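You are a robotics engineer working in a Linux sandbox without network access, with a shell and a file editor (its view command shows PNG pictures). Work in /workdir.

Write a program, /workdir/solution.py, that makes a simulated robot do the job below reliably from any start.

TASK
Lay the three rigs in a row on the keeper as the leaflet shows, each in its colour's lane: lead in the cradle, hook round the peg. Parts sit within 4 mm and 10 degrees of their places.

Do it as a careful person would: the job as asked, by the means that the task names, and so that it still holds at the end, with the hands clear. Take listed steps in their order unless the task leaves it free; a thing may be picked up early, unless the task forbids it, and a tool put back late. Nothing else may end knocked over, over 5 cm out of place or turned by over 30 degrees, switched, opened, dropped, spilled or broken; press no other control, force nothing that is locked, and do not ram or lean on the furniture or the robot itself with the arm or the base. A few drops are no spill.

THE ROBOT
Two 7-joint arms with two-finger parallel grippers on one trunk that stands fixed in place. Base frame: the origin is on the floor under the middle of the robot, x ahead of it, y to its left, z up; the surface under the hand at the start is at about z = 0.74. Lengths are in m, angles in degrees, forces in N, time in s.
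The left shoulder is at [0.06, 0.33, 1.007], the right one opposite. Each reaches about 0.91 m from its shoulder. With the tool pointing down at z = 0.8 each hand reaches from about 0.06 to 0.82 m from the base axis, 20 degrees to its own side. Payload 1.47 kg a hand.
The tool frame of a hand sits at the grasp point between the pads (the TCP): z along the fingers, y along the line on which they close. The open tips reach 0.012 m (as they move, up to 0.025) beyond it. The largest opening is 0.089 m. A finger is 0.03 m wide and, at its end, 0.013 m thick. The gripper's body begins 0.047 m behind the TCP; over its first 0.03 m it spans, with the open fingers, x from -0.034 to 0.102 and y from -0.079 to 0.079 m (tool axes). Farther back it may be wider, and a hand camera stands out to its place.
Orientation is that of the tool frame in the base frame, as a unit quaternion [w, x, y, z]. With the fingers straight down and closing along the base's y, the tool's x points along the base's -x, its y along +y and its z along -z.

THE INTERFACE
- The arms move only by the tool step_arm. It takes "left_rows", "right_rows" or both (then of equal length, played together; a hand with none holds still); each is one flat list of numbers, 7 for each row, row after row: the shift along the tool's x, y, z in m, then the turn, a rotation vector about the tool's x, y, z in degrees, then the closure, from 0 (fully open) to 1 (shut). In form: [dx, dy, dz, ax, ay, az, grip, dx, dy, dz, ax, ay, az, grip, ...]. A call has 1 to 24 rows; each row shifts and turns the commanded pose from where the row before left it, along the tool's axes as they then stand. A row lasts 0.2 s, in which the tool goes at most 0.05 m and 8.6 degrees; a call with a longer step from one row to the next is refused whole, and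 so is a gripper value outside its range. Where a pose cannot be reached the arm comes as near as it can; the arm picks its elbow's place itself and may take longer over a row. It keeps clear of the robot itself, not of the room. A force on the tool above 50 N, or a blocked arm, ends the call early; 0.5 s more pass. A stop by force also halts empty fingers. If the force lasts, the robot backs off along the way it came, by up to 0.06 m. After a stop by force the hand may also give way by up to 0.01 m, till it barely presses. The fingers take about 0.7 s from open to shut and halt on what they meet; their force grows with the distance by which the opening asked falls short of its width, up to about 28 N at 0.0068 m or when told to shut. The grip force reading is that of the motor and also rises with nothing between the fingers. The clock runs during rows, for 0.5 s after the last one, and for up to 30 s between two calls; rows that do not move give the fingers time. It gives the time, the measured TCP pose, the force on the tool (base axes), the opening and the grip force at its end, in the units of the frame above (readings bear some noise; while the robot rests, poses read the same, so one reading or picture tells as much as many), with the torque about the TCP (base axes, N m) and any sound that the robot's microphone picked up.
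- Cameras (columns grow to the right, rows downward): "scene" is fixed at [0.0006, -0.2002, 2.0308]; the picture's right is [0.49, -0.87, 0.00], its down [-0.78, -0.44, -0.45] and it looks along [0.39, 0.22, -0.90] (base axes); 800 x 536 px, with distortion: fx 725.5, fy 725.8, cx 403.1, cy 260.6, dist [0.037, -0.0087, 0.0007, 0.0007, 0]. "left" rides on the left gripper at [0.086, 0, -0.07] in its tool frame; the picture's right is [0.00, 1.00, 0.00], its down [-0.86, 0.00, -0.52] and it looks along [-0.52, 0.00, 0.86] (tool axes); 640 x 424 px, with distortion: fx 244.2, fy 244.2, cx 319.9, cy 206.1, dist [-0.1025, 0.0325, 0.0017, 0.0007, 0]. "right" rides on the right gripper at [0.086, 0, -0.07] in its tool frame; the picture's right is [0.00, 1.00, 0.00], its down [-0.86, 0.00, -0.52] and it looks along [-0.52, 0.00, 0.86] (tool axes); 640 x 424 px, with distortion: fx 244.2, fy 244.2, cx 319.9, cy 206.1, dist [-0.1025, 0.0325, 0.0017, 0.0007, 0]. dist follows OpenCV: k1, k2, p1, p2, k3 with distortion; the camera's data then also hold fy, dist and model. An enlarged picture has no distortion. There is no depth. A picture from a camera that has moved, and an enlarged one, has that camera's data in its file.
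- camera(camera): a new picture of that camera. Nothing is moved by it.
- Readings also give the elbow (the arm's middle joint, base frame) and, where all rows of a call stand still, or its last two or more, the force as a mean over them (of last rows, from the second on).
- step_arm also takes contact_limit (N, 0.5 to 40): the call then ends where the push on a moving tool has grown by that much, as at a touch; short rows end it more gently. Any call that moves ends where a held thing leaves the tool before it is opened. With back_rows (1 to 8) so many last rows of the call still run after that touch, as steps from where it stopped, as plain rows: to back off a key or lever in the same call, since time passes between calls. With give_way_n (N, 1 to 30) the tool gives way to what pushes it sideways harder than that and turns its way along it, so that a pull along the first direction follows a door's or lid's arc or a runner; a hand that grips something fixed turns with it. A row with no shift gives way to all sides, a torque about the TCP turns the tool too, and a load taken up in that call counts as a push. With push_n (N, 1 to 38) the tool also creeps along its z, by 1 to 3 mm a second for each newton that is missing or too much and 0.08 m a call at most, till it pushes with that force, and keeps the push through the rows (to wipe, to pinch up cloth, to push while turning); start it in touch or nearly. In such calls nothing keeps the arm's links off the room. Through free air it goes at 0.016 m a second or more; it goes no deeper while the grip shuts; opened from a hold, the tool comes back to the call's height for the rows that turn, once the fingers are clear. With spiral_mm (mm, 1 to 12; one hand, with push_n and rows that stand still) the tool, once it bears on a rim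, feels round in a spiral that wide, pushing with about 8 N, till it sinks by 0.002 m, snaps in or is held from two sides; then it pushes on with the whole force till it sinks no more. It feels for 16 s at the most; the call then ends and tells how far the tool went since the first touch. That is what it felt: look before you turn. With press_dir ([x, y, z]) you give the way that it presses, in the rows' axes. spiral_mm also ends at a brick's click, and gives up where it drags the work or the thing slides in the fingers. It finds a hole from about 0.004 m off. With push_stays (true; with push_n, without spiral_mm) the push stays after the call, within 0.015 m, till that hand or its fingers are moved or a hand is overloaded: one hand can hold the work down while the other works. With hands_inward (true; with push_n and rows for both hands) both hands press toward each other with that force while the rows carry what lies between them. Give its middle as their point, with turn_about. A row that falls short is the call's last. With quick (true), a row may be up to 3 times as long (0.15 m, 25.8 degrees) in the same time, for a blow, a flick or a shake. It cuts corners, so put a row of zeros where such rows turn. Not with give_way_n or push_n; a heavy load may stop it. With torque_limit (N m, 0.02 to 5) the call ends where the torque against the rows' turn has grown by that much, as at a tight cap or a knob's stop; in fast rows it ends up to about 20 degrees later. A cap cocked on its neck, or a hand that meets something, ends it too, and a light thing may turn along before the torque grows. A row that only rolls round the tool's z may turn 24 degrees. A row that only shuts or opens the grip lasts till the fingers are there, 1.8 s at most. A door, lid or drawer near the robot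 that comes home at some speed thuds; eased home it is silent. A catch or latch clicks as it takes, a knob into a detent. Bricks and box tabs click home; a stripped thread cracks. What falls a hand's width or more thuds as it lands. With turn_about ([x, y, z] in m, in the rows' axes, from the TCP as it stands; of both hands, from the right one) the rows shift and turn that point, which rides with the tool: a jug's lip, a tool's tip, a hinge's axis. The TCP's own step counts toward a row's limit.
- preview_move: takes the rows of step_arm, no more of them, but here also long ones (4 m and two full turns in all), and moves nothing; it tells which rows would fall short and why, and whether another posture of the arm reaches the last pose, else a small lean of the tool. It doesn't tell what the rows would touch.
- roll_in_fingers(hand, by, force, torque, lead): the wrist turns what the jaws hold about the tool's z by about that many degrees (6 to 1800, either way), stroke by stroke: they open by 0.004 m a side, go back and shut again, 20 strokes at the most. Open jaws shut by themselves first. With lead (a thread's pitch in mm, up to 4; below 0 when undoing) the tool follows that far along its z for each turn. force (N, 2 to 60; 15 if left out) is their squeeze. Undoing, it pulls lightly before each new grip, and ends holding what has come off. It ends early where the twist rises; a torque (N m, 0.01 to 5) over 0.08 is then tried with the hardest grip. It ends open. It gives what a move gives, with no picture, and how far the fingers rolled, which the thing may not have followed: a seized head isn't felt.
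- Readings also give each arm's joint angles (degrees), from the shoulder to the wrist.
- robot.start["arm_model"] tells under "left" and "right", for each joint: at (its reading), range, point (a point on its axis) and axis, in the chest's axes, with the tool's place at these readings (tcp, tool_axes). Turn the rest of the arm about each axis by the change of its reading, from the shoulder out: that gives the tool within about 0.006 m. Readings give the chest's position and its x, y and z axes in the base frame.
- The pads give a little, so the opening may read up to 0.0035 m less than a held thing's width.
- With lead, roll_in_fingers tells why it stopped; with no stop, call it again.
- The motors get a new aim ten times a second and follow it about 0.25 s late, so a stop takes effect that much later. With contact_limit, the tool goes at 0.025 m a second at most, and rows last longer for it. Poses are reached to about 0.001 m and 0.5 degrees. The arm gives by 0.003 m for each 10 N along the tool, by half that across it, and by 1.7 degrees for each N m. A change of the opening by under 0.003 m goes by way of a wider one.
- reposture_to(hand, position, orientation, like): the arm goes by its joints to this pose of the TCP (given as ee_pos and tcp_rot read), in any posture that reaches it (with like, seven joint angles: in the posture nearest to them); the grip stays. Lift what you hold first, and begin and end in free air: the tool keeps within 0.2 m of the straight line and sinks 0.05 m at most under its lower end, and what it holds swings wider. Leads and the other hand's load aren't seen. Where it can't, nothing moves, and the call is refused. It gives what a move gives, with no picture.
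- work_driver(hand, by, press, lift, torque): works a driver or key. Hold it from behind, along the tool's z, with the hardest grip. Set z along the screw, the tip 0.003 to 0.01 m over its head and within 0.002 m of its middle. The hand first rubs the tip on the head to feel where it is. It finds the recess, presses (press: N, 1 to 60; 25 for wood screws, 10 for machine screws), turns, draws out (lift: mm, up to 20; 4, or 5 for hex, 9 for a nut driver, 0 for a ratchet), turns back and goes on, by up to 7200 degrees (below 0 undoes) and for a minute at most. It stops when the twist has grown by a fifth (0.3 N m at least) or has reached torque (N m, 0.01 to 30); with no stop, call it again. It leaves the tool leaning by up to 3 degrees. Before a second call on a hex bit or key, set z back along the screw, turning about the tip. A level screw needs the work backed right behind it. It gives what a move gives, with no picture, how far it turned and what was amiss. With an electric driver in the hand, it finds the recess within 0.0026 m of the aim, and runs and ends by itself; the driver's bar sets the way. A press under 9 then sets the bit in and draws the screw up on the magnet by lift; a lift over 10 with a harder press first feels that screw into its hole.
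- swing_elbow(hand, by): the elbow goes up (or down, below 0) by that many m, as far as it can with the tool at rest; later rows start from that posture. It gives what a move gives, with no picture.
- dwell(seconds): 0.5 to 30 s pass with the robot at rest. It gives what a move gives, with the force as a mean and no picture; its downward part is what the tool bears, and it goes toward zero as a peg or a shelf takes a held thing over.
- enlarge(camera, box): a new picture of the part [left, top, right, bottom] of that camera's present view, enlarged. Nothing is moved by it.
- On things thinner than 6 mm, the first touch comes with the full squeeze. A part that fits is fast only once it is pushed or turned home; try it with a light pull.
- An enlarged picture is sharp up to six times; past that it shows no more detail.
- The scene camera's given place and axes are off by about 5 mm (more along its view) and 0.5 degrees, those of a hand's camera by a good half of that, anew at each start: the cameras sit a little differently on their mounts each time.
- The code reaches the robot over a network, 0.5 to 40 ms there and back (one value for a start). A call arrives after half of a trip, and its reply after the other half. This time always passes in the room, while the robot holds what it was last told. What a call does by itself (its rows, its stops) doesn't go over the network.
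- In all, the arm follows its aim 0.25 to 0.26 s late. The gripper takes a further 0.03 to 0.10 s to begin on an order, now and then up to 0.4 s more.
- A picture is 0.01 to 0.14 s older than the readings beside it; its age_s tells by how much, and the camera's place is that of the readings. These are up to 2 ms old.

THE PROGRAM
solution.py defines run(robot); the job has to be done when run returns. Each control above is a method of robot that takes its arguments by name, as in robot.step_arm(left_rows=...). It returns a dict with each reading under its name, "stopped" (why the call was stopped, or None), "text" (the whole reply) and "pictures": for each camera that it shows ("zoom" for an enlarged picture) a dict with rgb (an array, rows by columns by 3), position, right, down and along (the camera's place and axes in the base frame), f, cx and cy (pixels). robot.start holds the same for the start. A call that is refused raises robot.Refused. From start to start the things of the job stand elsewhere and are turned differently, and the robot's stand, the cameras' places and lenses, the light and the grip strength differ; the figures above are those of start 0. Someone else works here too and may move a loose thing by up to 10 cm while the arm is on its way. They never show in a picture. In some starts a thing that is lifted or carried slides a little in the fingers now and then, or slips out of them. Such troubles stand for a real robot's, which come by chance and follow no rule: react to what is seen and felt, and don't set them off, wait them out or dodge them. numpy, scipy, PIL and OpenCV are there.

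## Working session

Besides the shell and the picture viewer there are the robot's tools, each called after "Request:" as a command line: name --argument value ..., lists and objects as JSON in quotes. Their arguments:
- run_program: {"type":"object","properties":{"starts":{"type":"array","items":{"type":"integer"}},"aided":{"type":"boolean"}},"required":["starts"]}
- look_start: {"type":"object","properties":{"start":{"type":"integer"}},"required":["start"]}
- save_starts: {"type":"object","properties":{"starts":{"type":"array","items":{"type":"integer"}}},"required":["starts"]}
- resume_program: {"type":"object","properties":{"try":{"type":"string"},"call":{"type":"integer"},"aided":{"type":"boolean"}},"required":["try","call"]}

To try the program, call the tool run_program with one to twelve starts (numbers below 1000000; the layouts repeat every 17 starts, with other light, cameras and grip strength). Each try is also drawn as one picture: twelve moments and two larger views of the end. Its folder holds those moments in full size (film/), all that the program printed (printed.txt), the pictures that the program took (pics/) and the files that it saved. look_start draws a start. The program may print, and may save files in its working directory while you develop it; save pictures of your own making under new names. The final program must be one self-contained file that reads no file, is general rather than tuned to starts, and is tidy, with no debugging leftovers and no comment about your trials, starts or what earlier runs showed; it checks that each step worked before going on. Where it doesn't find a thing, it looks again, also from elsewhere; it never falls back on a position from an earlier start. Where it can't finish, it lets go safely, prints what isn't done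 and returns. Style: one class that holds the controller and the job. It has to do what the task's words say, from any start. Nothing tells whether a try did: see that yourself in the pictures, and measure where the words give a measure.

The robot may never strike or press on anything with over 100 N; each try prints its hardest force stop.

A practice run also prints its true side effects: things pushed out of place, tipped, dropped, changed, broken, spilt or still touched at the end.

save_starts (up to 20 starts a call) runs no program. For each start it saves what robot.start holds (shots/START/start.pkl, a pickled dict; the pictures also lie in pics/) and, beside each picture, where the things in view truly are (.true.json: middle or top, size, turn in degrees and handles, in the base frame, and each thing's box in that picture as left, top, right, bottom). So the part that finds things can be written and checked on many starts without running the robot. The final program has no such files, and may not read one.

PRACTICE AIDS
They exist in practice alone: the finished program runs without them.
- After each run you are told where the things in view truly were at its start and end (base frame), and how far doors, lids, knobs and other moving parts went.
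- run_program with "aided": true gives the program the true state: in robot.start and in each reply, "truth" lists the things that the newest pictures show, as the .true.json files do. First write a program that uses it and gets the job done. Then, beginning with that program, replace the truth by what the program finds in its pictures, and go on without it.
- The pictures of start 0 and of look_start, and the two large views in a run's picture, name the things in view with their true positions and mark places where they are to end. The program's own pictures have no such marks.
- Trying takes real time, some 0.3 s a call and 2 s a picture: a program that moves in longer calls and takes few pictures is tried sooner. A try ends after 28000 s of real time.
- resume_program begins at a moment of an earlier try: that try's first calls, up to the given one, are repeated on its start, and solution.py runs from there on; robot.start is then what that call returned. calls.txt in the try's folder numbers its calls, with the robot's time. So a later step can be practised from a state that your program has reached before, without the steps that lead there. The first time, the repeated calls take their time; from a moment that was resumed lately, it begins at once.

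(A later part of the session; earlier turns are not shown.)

View /tmp/m.png

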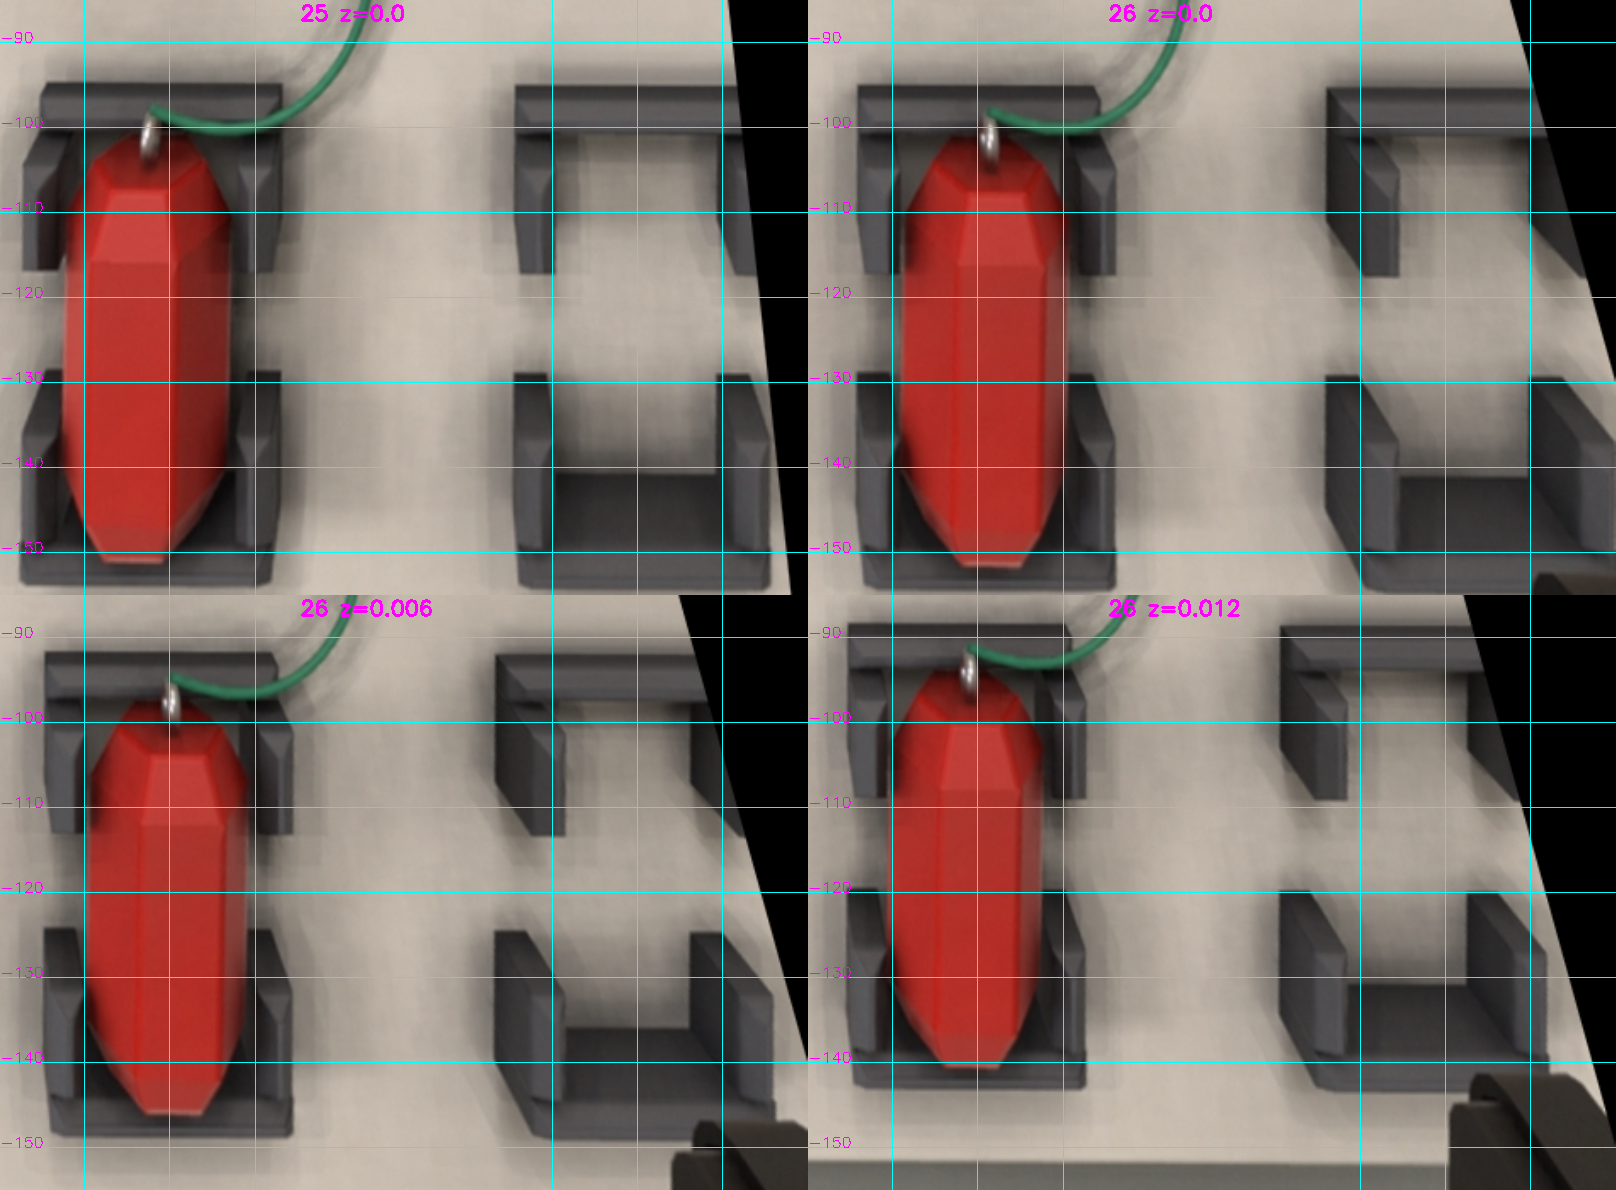

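```bash
cd /workdir; cat dev/p2_job.py
```

```text
# ---------------------------------------------------------------- the robot and the job

FLIP = np.diag([1.0, -1.0, -1.0])       # between a hand's frame and its tool frame
TIP = 0.025                             # finger tips beyond the TCP
CAMERA = np.array([0.086, 0, TIP + 0.07])  # in the hand's frame
FULL_OPENING = 0.089
ROW_TIME, MAX_ROWS = 0.2, 24
UP = np.array([0, 0, 1.0, 0, 0, 0])
SIDE = {"left": -1, "right": 1}
REST = {"left": np.array([0.30, 0.52, 1.055, 0, 0, 0]), "right": np.array([0.42, -0.25, 1.05, 60, 0, 0])}
STRETCH = (0.172, 0.638)                # least and most from shoulder to wrist
ELBOW_HOUSING = 0.10                    # from the elbow joint, along its axis
CAMERA_REACH = 0.115                    # from the hand's axis
WALL_GAP = 0.21                         # from the keeper's middle, past the cradles
LEAFLET_GAP = 0.19                      # from the keeper's middle, past the blue lane

OTHER = {"hook": "lead", "lead": "hook"}
DIAMETER = {"hook": 0.014, "lead": 0.018}
RADIUS = {"hook": 0.007, "lead": 0.008}                 # height of a lying part's axis
WIDTH = {"hook": (0.010, 0.017), "lead": (0.013, 0.022)}  # openings that mean it is held
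EYE = {"hook": np.array([-0.020, 0, 0]), "lead": np.array([0.025, 0, 0])}
HANG = {"hook": 0.252, "lead": 0.273}   # how far the rest of the rig hangs below the held part's eye
TOPPLE = {"hook": [(0.207, 0.14)], "lead": [(0.05, 0.255), (0.12, 0.19)]}  # run and height of that eye
SEAT = {"hook": np.array([0, 0.104, 0.007, 90, 0, 0]), "lead": np.array([0, -0.1205, 0.008, 90, 0, 0])}
POST_TOP = {"hook": 0.010, "lead": 0.012}
BEND = np.array([0.032, -0.012, 0])     # middle of the hook's bend
MOST_STEPS = 24                         # for one rig


class RigJob:
    """Controls the arms and does the job."""

    def __init__(self, robot):
        self.robot = robot
        self.state = robot.start
        self.model = robot.start["arm_model"]
        self.chest = np.array(robot.start["chest position"])
        self.closure = {hand: 0.0 for hand in SIDE}
        self.mount = {}
        self.keeper = None
        self.wall = self.shoulder("right")[1] - 0.16
        self.leaflet = np.inf
        self.views = []
        self.misses = 0
        self.at = {colour: {} for colour in LANES}
        self.seated = {colour: set() for colour in LANES}

    # ------------------------------------------------------------ arm geometry

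    def pose(self, hand):
        w, x, y, z = self.state[hand + "_tcp_rot"]
        rotation = Rotation.from_quat([x, y, z, w]).as_matrix() @ FLIP
        tips = np.array(self.state[hand + "_ee_pos"]) - TIP * rotation[:, 2]
        return pose_of(tips, rotation)

    def shoulder(self, hand):
        return self.chest + self.model[hand]["point"][0]

    def wrist(self, hand, pose):
        """The wrist's place as seen from the shoulder."""
        return place(pose, [0, 0, TIP + 0.247]) - self.shoulder(hand)

    def heading(self, hand, pose):
        x, y, _ = self.wrist(hand, pose)
        return np.degrees(np.arctan2(y, x))

    def stretch(self, hand, pose):
        x, y, z = self.wrist(hand, pose)
        return np.hypot(np.hypot(x, y) - 0.076, z)

    def unwound(self, hand, pose, limit=166):
        """The pose with its yaw counted, and kept, within the range of the last joint."""
        heading = self.heading(hand, pose)
        return np.r_[pose[:3], heading + np.clip(wrap(pose[3] - heading), -limit, limit), pose[4:]]

    def leaned(self, hand, pose):
        """The pose with the hand leaning out or in as far as the reach needs, and that lean."""
        heading = np.radians(self.heading(hand, pose))
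        axis = np.array([np.sin(heading), -np.cos(heading), 0]) * np.sign(self.stretch(hand, pose) - STRETCH[0])
        for lean in range(0, 41):
            result = pose_of(pose[:3], Rotation.from_rotvec(lean * axis, degrees=True).as_matrix() @ axes(pose))
            if STRETCH[0] <= self.stretch(hand, result) <= STRETCH[1]:
                break
        return result, lean

    def posture(self, hand, pose, swivel):
        """Joint angles for a pose with the third joint at swivel, and the elbow housing's place."""
        model = self.model[hand]
        points, joint_axes = np.array(model["point"]) + self.chest, unit(np.array(model["axis"]))
        tool = self.chest + model["tcp"] + np.r_[np.zeros((1, 3)), 0.1 * np.array(model["tool_axes"])]
        goal = place(pose, [0, 0, TIP] + np.r_[np.zeros((1, 3)), 0.1 * FLIP])

        def moved(marks, free, joints):
            change = np.insert(free, 2, swivel) - model["at"]
            turns = Rotation.from_rotvec(joint_axes * change[:, None], degrees=True).as_matrix()
            for joint in reversed(range(joints)):
                marks = points[joint] + (marks - points[joint]) @ turns[joint].T
            return marks

        heading = self.heading(hand, pose)
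        guess = [SIDE[hand] * heading - swivel, 10, 110, 0, 60, SIDE[hand] * wrap(heading - pose[3])]
        free = least_squares(lambda free: (moved(tool, free, 7) - goal).ravel(), guess, x_scale=50, max_nfev=40).x
        return np.insert(free, 2, swivel), moved(points[3] - ELBOW_HOUSING * joint_axes[3], free, 3)

    def swivel(self, hand):
        return self.state[hand + "_joint angles"][2]

    def crowding(self, hand, poses, swivel):
        """How far the elbow comes into a wide margin before the wall, at these poses."""
        if hand == "left":
            return 0.0
        return max(0.0, self.wall + 0.11 - min(self.posture(hand, pose, swivel)[1][1] for pose in poses))

    def swivel_for(self, hand, poses):
        """The third joint's angle that keeps the elbow off the wall at these poses."""
        return min((0, 15, 30, -15, -30), key=lambda swivel: self.crowding(hand, poses, swivel) + 3e-4 * abs(swivel))

    def must_swivel(self, hand, poses):
        now = self.crowding(hand, poses, self.swivel(hand))
        return abs(self.swivel(hand)) > 45 or (
            now > 0.04 and now > self.crowding(hand, poses, self.swivel_for(hand, poses)) + 0.01)

    def camera_is_clear(self, pose):
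        """Whether the camera of a low hand at this pose stays off the wall and the leaflet."""
        x, y, _ = place(np.r_[pose[:4], 0, 0], [CAMERA_REACH, 0, 0])
        return y > self.wall + 0.015 and x < max(self.leaflet, pose[0] + 0.04)

    # ------------------------------------------------------------ motion

    def travel(self, hand, target, swivel):
        """Go through free air by the joints, which also sets the elbow's lean."""
        target = self.unwound(hand, self.leaned(hand, target)[0])
        joints, _ = self.posture(hand, target, swivel)
        x, y, z, w = Rotation.from_matrix(axes(target) @ FLIP).as_quat().tolist()
        try:
            self.state = self.robot.reposture_to(hand=hand, position=place(target, [0, 0, TIP]).tolist(),
                                                 orientation=[w, x, y, z], like=joints.tolist())
        except self.robot.Refused:
            return self.glide(hand, target)
        return not self.state["stopped"]

    def mind_elbow(self, hand, poses):
        """Lean the elbow away from the wall, with the hand at rest, if these poses need it."""
        for _ in range(2):
            if self.must_swivel(hand, poses):
                now = self.swivel(hand)
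                self.travel(hand, self.pose(hand), np.clip(self.swivel_for(hand, poses), now - 32, now + 32))

    def turn_to(self, hand, yaw):
        """Turn the hand on the spot by its last joint alone."""
        pose = self.pose(hand)
        if abs(wrap(yaw - pose[3])) > 35:
            self.travel(hand, np.r_[pose[:3], yaw, pose[4:]], self.swivel(hand))

    def glide(self, hand, target, speed=0.2, ease=2, pivot=(0, 0, 0), **options):
        """Move the hand's pivot point in a straight line; speed builds up twice over ease rows.

        Returns False if the move was stopped.
        """
        start, end = self.unwound(hand, self.pose(hand), 180), self.unwound(hand, target)
        start, end = (np.r_[place(pose, pivot), pose[3:]] for pose in (start, end))
        change = end - start
        steps = max(1, np.linalg.norm(change[:3]) / (speed * ROW_TIME), np.linalg.norm(change[3:]) / 7.5)
        legs = int(np.ceil(steps / (MAX_ROWS - 2 * ease + 1)))
        profile = np.ones(int(np.ceil(steps / legs)))
        profile = np.convolve(np.convolve(profile, np.ones(ease)), np.ones(ease))
        for leg in range(legs):
            path = start + change * (leg + np.cumsum(profile)[:, None] / profile.sum()) / legs
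            path[:, :3] -= axes(path) @ pivot
            if not self.follow(hand, path, **options):
                return False
        return True

    def follow(self, hand, path, **options):
        rows, last = [], self.pose(hand)
        for pose in path:
            tool = axes(last) @ FLIP
            shift = (place(pose, [0, 0, TIP]) - place(last, [0, 0, TIP])) @ tool
            turn = Rotation.from_matrix(tool.T @ axes(pose) @ FLIP).as_rotvec(degrees=True)
            rows += [*shift.tolist(), *turn.tolist(), self.closure[hand]]
            last = pose
        self.state = self.robot.step_arm(**{hand + "_rows": rows}, **options)
        return not self.state["stopped"]

    def wait(self, hand, rows=2):
        self.state = self.robot.step_arm(**{hand + "_rows": [0, 0, 0, 0, 0, 0, self.closure[hand]] * rows})

    def set_opening(self, hand, opening):
        self.closure[hand] = float(np.clip(1 - opening / FULL_OPENING, 0, 1))
        self.wait(hand, 1)

    def rise(self, hand, height, **options):
        target = self.pose(hand) + height * UP
        return self.glide(hand, self.leaned(hand, target)[0], **options)

    def approach(self, hand, target):
        """Go to a pose above the work without passing low over anything on the way."""
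        target = self.leaned(hand, np.r_[target[0], max(target[1], self.wall + 0.087), target[2:]])[0]
        start, end = self.unwound(hand, self.pose(hand), 180), self.unwound(hand, target)
        ahead = [target, target - 0.05 * UP]
        if (np.linalg.norm(end[:2] - start[:2]) < 0.12 and abs(end[3] - start[3]) < 35
                and not self.must_swivel(hand, ahead)):
            if start[2] < end[2] - 0.02:
                self.rise(hand, end[2] - start[2])
            return self.glide(hand, target)
        clear = PART_LEVEL + 0.13
        if start[2] < clear - 0.01:
            self.rise(hand, clear - start[2])
        if not self.travel(hand, np.r_[target[:2], max(target[2], clear), target[3:]], self.swivel_for(hand, ahead)):
            return False
        return target[2] >= clear or self.glide(hand, target)

    def lower(self, hand, target, speed=0.012):
        """Go gently to a pose, or until a touch; returns how far above it the hand stays."""
        self.glide(hand, target, speed=speed, ease=1, contact_limit=2.5)
        return self.pose(hand)[2] - target[2]

    def holds(self, hand, kind):
        narrowest, widest = WIDTH[kind]
        return self.closure[hand] == 1 and narrowest < self.state[hand + "_width"] < widest

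    def use(self, hand):
        """Make room for this hand, and see that its camera is calibrated."""
        other = "left" if hand == "right" else "right"
        if np.linalg.norm(self.pose(other)[:3] - REST[other][:3]) > 0.02:
            self.approach(other, REST[other])
        if hand not in self.mount:
            self.calibrate(hand)

    # ------------------------------------------------------------ looking

    def look(self, hand, point, half):
        """An enlarged view that reaches about half metres round a point."""
        self.wait(hand)
        lens = self.robot.start["pictures"][hand]
        rows, columns = lens["rgb"].shape[:2]
        x, y, z = local(self.pose(hand), point) - CAMERA
        ahead = max(-0.515 * x - 0.857 * z, 0.02)
        flat = np.array([-y, 0.515 * z - 0.857 * x]) / ahead
        flat *= 1 + lens["dist"][0] * min(flat @ flat, 1.5)
        size = np.clip(lens["f"] * half / ahead, rows / 12, rows / 2) * np.array([columns / rows, 1])
        middle = np.clip(flat * lens["f"] + [lens["cx"], lens["cy"]], size, [columns, rows] - size)
        box = np.r_[middle - size, middle + size].round().astype(int).tolist()
        picture = self.robot.enlarge(camera=hand, box=box)["pictures"]["zoom"]
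        view = make_view(picture, self.mount.get(hand, np.zeros(6)))
        if self.keeper is not None:
            ignore_keeper(view, self.keeper)
        return view

    def look_down(self, hand, point, half, offset, yaw=90, pitch=-15):
        """A view of a point from a camera at this offset from it."""
        pose = np.array([0, 0, 0, yaw, pitch, 0], float)
        pose[:3] = point + offset - place(pose, CAMERA)
        self.closure[hand] = 0.0
        self.approach(hand, pose)
        return self.look(hand, point, half)

    def find_keeper(self):
        """Search for the keeper, and measure it along with the right camera's mount."""
        for x, y in ((0.45, -0.28), (0.45, -0.10), (0.35, -0.28), (0.55, -0.20), (0.45, 0.10)):
            keeper = spot_keeper(self.look_down("right", np.array([x, y, KEEPER_TOP]), 0.24, (0, 0.11, 0.44)))
            if keeper is not None:
                if self.keeper is None:
                    self.wall, self.leaflet = keeper[1] - WALL_GAP, keeper[0] + LEAFLET_GAP
                self.keeper = keeper
                return self.calibrate("right")
        raise RuntimeError("the keeper was not found")

    def calibrate(self, hand):
        """Find the error of a hand camera's mount, and the keeper's exact pose, from the stripes."""
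        stations = {"right": (((0, 0.03, 0.34), 90, -26), ((0, 0.11, 0.21), 90, -3), ((0.05, 0, 0.30), 0, -21),
                              ((0, -0.11, 0.21), -90, -3), ((0, -0.02, 0.27), -90, -26)),
                    "left": (((-0.08, 0.22, 0.30), 110, 3), ((-0.04, 0.24, 0.36), 70, 0))}[hand]
        views = []
        for _ in range(2):
            views += [self.look_down(hand, self.keeper[:3], 0.10, *station) for station in stations]
            free = ("mount", "keeper") if hand == "right" else ("mount",)
            mount, keeper, misfit = fit_keeper(views, np.zeros(6), self.keeper, free)
            if misfit < 0.0008:
                self.mount[hand], self.keeper = mount, keeper
                return
        raise RuntimeError("the keeper's stripes could not be measured")

    def follow_keeper(self):
        """Take up the keeper's new place if it has been moved; False if it is not in view."""
        view = self.look("right", self.keeper[:3], 0.19)
        for start in (self.keeper, spot_keeper(view)):
            if start is not None:
                _, keeper, misfit = fit_keeper([view], self.mount["right"], np.r_[start[:2], self.keeper[2],
                                                                                 start[3:]], ("keeper",))
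                if misfit < 0.0006:
< truncated lines 295-390 >
...      return None, 0
        self.misses = 0
        held = relative(self.pose(hand), pose)
        return np.r_[held[0], 0, held[2], 0 if along > 0 else 180, held[4:]], side

    def release(self, hand, kind):
        self.set_opening(hand, DIAMETER[kind] + 0.007)
        self.wait(hand, 1)
        self.glide(hand, compose(self.pose(hand), 0.045 * UP), speed=0.08)
        self.closure[hand] = 0.0

    def shift(self, hand, colour, kind, held, side):
        """Move a badly held part a little way, to where it can be gripped better."""
        pose = compose(self.pose(hand), held)
        if (np.abs(local(self.keeper, pose[:3])[:2]) < [0.11, 0.18]).all():
            spot = self.stage_of(colour, kind)[1]
        else:
            spot = np.r_[place(np.r_[pose[:3], self.pose(hand)[3], 0, 0], [0, -0.024 * side, 0]), pose[3], 0, 0]
        self.rise(hand, 0.025, speed=0.04)
        self.turn_to(hand, spot[3] - held[3])
        self.put_down(hand, colour, kind, held, spot)

    def roll_over(self, hand, pose):
        """Turn a hook's other side up by rolling its bead under the finger tips; returns its pose."""
        way = unit(axes(pose)[:, 1] * [1, 1, 0])
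        yaw = min(pose[3] + 90, pose[3] - 90, key=lambda yaw: abs(wrap(yaw - self.heading(hand, pose))))
        start = np.r_[place(pose, [-0.002, 0, 0]) - 0.007 * way + [0, 0, RADIUS["hook"]], yaw, 0, 0]
        self.closure[hand] = 1.0
        self.turn_to(hand, yaw)
        self.glide(hand, start + 0.014 * UP, speed=0.1)
        if self.lower(hand, start - 0.004 * UP) < 0.008:
            self.glide(hand, self.pose(hand) + np.r_[0.031 * way, 0, 0, 0], speed=0.015, ease=1, push_n=3)
        self.rise(hand, 0.045, speed=0.08)
        self.closure[hand] = 0.0
        return np.r_[pose[:3] + 0.02 * way, pose[3], 0, 180 - pose[5]]

    def put_down(self, hand, colour, kind, held, spot):
        """Lay the held part at a level pose; a hook is tilted toward its resting roll."""
        resting = 0.0
        if kind == "hook":
            resting = 180 - RESTING_ROLL if abs(wrap(held[5] - RESTING_ROLL)) > 105 else RESTING_ROLL
        along = np.cos(np.radians(held[3]))
        tilt = along * np.array([np.clip(-held[4], -15, 15), np.clip(wrap(resting - held[5]), -30, 30)])
        target = np.r_[spot[:3], spot[3] - held[3], tilt]
        target = compose(self.leaned(hand, target)[0], np.r_[-held[:3], 0, 0, 0])
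        fingers = place(target, [[x, y, 0] for x in (-0.015, 0.015) for y in (-0.026, 0.026)])
        part = place(compose(target, held), np.vstack([BODY[kind]] + [WIRE] * (kind == "hook")))
        target[2] += spot[2] - RADIUS[kind] - min(fingers[:, 2].min(), part[:, 2].min())
        self.glide(hand, target + 0.02 * UP, speed=0.1)
        if self.holds(hand, kind):
            self.lower(hand, target - 0.012 * UP)
            self.rise(hand, 0.001)
        self.at[colour].pop(kind, None)
        if self.holds(hand, kind):
            self.at[colour][kind] = compose(self.pose(hand), held)
        self.release(hand, kind)

    def move_eye(self, hand, kind, held, yaw, legs, **options):
        """Move the held part's eye along legs of point, speed and ease; False if it is lost or stopped."""
        eye = place(held, EYE[kind])
        for point, speed, ease in legs:
            target = compose(self.leaned(hand, np.r_[point, yaw, 0, 0])[0], np.r_[-eye, 0, 0, 0])
            self.mind_elbow(hand, [target])
            if not (self.holds(hand, kind) and self.glide(hand, target, speed, ease, eye, **options)):
                return False
        return self.holds(hand, kind)

    def hoist(self, hand, colour, kind, held, yaw, goal):
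        """Lift a rig by the held part till the other one hangs free, and carry it to above a point.

        Moves with the rig hanging are eased over one period of its swing, so that it does not swing.
        """
        start = place(compose(self.pose(hand), held), EYE[kind])
        below = self.at[colour].get(OTHER[kind], start)[:3].copy()
        out = below[:2] - self.shoulder(hand)[:2]
        below[:2] -= unit(out) * max(np.linalg.norm(out) - 0.64, 0)
        self.at[colour], self.seated[colour] = {}, set()
        if not self.move_eye(hand, kind, held, self.pose(hand)[3],
                             [(start + [0, 0, 0.04], 0.05, 2), (below + [0, 0, 0.17], 0.12, 2)]):
            return False
        turned = compose(np.r_[below + [0, 0, 0.17], yaw, 0, 0], np.r_[-place(held, EYE[kind]), 0, 0, 0])
        high = KEEPER_TOP + HANG[kind] + 0.05
        route = [(np.r_[below[:2], high], 0.05, 5)]
        if below[1] > goal[1] + 0.2:
            route += [(np.r_[goal[0], goal[1] + 0.15, high], 0.2, 5)]
        return (self.travel(hand, turned, self.swivel_for(hand, [turned]))
                and self.move_eye(hand, kind, held, yaw, route + [(np.r_[goal[:2], high], 0.2, 5)]))

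    def land(self, hand, colour, kind, held, landing, spot):
        """Lay the hanging part down so that it falls toward a pose, and bring the held one above that pose."""
        way = unit((spot[:3] - landing) * [1, 1, 0])
        aside = np.array([abs(way[1]), -way[0] * np.sign(way[1]), 0])
        eye = place(spot, EYE[kind])
        route = [(landing - 0.008 * way + [0, 0, HANG[kind] + 0.008], 0.06, 5)]
        route += [(landing + run * way + [0, 0, height], 0.06, 2) for run, height in TOPPLE[kind]]
        route += [((landing + eye) / 2 + 0.03 * way + 0.045 * aside + [0, 0, 0.08], 0.1, 2),
                  (eye + [0, 0, 0.04], 0.08, 2)]
        if not self.move_eye(hand, kind, held, spot[3] - held[3], route):
            return False
        heading = np.degrees(np.arctan2(way[1], way[0])) + 180 * (kind == "lead")
        self.at[colour][OTHER[kind]] = np.r_[landing + 0.04 * way + [0, 0, 0.007], heading, 0, 0]
        return True

    def abandon(self, hand, kind):
        """Set down whatever the hand still holds, right below it."""
        if self.holds(hand, kind):
            pose = self.pose(hand)
            self.glide(hand, np.r_[pose[:2], min(pose[2], PART_LEVEL + 0.04), pose[3:]], speed=0.08)
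            self.lower(hand, np.r_[pose[:2], PART_LEVEL - 0.015, pose[3:]], speed=0.02)
        self.release(hand, kind)

    # ------------------------------------------------------------ the job

    def seat_of(self, colour, kind):
        return compose(self.keeper, SEAT[kind] + [LANES[colour], 0, 0, 0, 0, 0])

    def stage_of(self, colour, kind):
        """Where a rig is laid beside its stripe: the hanging part's landing and the held part's pose."""
        x, end = LANES[colour] + 0.022, 1 if kind == "lead" else -1
        spot = np.array([x, -0.05 if kind == "lead" else 0.035, RADIUS[kind], 90, 0, 0])
        return place(self.keeper, [x, 0.078 * end, 0]), compose(self.keeper, spot)

    def hand_for(self, pose):
        """The right hand if it reaches, else the one that has to lean less."""
        leans = {hand: self.leaned(hand, np.r_[pose[:3], 0, 0, 0])[1] for hand in ("right", "left")}
        return "right" if leans["right"] <= 4 else min(leans, key=leans.get)

    def free_layout(self, hand, kind):
        """The clearest place that both hands reach for laying a rig out straight."""
        clutter = clutter_map(self.views[:2], self.keeper)
        best, least = None, np.inf
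        for x in np.arange(-0.08, 0.081, 0.02):
            for y in np.arange(0.23, 0.55, 0.02):
                for way in COMPASS[::4]:
                    ends = np.array([[x, y], [x, y] - 0.19 * way])
                    spot, landing = place(self.keeper, np.c_[ends, [-0.003, -0.003]])
                    far = max(np.linalg.norm((point - self.shoulder(each))[:2]) for point in (spot, landing)
                              for each in {hand, "right"})
                    if abs(ends[1, 0]) > 0.10 or ends[1, 1] < 0.21:
                        continue
                    cost = clutter(ends) + 20 * max(far - 0.64, 0)
                    if cost < least:
                        best, least = (landing, spot), cost
        landing, spot = best
        x, y, _ = (landing - spot) * np.sign(EYE[kind][0])
        return landing, np.r_[spot + [0, 0, RADIUS[kind]], np.degrees(np.arctan2(y, x)), 0, 0]

    def fetch(self, colour, kind):
        """Bring a rig by one part to its lane, or with the left hand to within the right one's reach.

        A lead that is held the right way round goes straight into its cradle.
        """
        hand = self.hand_for(self.at[colour][kind])
        self.use(hand)
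        pose = self.examine(hand, colour, kind)
        held, side = (None, 0) if pose is None else self.pick(hand, kind, pose, 0.004)
        if held is None:
            return False
        if side:
            self.seated[colour] = set()
            self.shift(hand, colour, kind, held, side)
            return False
        landing, spot = self.stage_of(colour, kind) if hand == "right" else self.free_layout(hand, kind)
        direct = hand == "right" and kind == "lead" and held[3] == 0
        carried = self.hoist(hand, colour, kind, held, spot[3] - held[3], landing)
        if carried and hand == "right":
            direct = self.follow_keeper() and direct
            landing, spot = self.stage_of(colour, kind)
        if not (carried and self.land(hand, colour, kind, held, landing, spot)):
            self.abandon(hand, kind)
            return False
        if direct:
            return self.set_in(colour, kind, held)
        self.put_down(hand, colour, kind, held, spot)
        return kind in self.at[colour]

    def seat_hook(self, colour):
        """Take the hook of a rig whose lead is seated and lay it round its peg."""
        self.use("right")
        pose = self.examine("right", colour, "hook")
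        if pose is None:
            return False
        if abs(wrap(pose[5])) > 60:
            self.at[colour]["hook"] = self.roll_over("right", pose)
            return False
        held, side = self.pick("right", "hook", pose, 0.002)
        if held is None:
            return False
        # On an arc round the lead the braid is lifted off any post that it lies behind.
        seat = self.seat_of(colour, "hook")
        start = place(compose(self.pose("right"), held), EYE["hook"])
        arc = place(self.keeper, [[LANES[colour], y, z] for y, z in ((0.015, 0.14), (0.068, 0.095), (0.084, 0.04))])
        if not side and held[3] == 0 and self.move_eye("right", "hook", held, self.pose("right")[3],
                                                       [(start + [0, 0, 0.04], 0.06, 2), (arc[0], 0.12, 2)]):
            self.turn_to("right", seat[3])
            if self.move_eye("right", "hook", held, seat[3], [(point, 0.025, 1) for point in arc[1:]],
                             contact_limit=2.5):
                return self.set_in(colour, "hook", held)
        self.shift("right", colour, "hook", held, side)
        return False

    def set_in(self, colour, kind, held):
        """Set the part that the right hand holds near its place into it, and check the result."""
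        seat = self.seat_of(colour, kind)

        def hand_pose():
            """With the tips on the posts; a hook's bend dips over the peg."""
            hand = np.r_[seat[:3], seat[3] - held[3], np.clip(-held[4:], -5, 5)]
            point, goal = np.zeros(3), seat[:3]
            if kind == "hook":
                hand[4:] = np.clip(6 - held[4], -5, 12), np.clip(2 - held[5], -8, 8)
                point, goal = BEND, place(seat, BEND)
            hand[:2] += (goal - place(compose(hand, held), point))[:2]
            hand[2] = self.keeper[2] + POST_TOP[kind]
            return hand

        self.at[colour].pop(kind, None)
        self.mind_elbow("right", [hand_pose()])
        self.glide("right", hand_pose() + 0.018 * UP, speed=0.06)
        if self.holds("right", kind):
            held = self.in_hand("right", colour, kind, held)
            self.glide("right", hand_pose() + 0.014 * UP, speed=0.05)
            self.lower("right", hand_pose() - 0.001 * UP, speed=0.008)
        self.release("right", kind)
        return self.check(colour, kind)

    def check(self, colour, kind):
        """Measure whether a part sits in its place."""
        self.seated[colour].discard(kind)
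        self.at[colour].pop(kind, None)
        views = []
        for aside in (-0.03, 0.03):
            seat = self.seat_of(colour, kind)
            self.approach("right", compose(seat, np.array([0.03 if kind == "lead" else -0.03, aside, 0.06, 0, 0, 0])))
            views.append(self.look("right", place(seat, BEND / 2 * (kind == "hook")), 0.045))
        fit, sure = measure_part(views, colour, kind, seat)
        if fit is not None:
            self.at[colour][kind] = fit.pose
        off = relative(seat, fit.pose) if sure else np.full(6, np.inf)
        # The dark gap between peg and wire makes a seated hook look rolled.
        if np.linalg.norm(off[:3]) < 0.0035 and np.linalg.norm(off[3:5]) < 8 and abs(off[5]) < (
                18 if kind == "hook" else 9):
            self.seated[colour].add(kind)
            return True
        if not self.follow_keeper():
            self.find_keeper()
        return not np.allclose(self.seat_of(colour, kind), seat, atol=1e-3) and self.check(colour, kind)

    def lay(self, colour):
        """Take the next step that a rig needs, until its lead and then its hook are seated."""
        failures = 0
        for _ in range(MOST_STEPS):
            if len(self.seated[colour]) == 2:
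                break
            if len(self.at[colour]) < 2:
                self.survey(colour)
            at = self.at[colour]
            if "lead" in self.seated[colour] and "hook" in at and failures % 8 < 6:
                worked = self.seat_hook(colour)
            elif at:
                handle = "hook" if failures % 8 in (4, 5) else "lead"
                worked = self.fetch(colour, handle if handle in at else OTHER[handle])
            elif failures > 2:
                break
            else:
                worked = False
            failures = 0 if worked else failures + 1

    def work(self):
        self.approach("left", REST["left"])
        self.find_keeper()
        for _ in range(3):
            for colour in LANES:
                self.lay(colour)
            if all([self.check(colour, kind) for colour in LANES for kind in ("lead", "hook")]):
                break

    def run(self):
        try:
            self.work()
        except (RuntimeError, self.robot.Refused) as error:
            print(f"Stopped: {error}")
        for hand, kind in product(SIDE, BODY):
            if self.holds(hand, kind):
                self.abandon(hand, kind)
        for hand in SIDE:
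            self.approach(hand, REST[hand])
        for colour in LANES:
            for kind in ("lead", "hook"):
                if kind not in self.seated[colour]:
                    print(f"Not done: the {colour} {kind} is not in its place.")


def run(robot):
    RigJob(robot).run()
```

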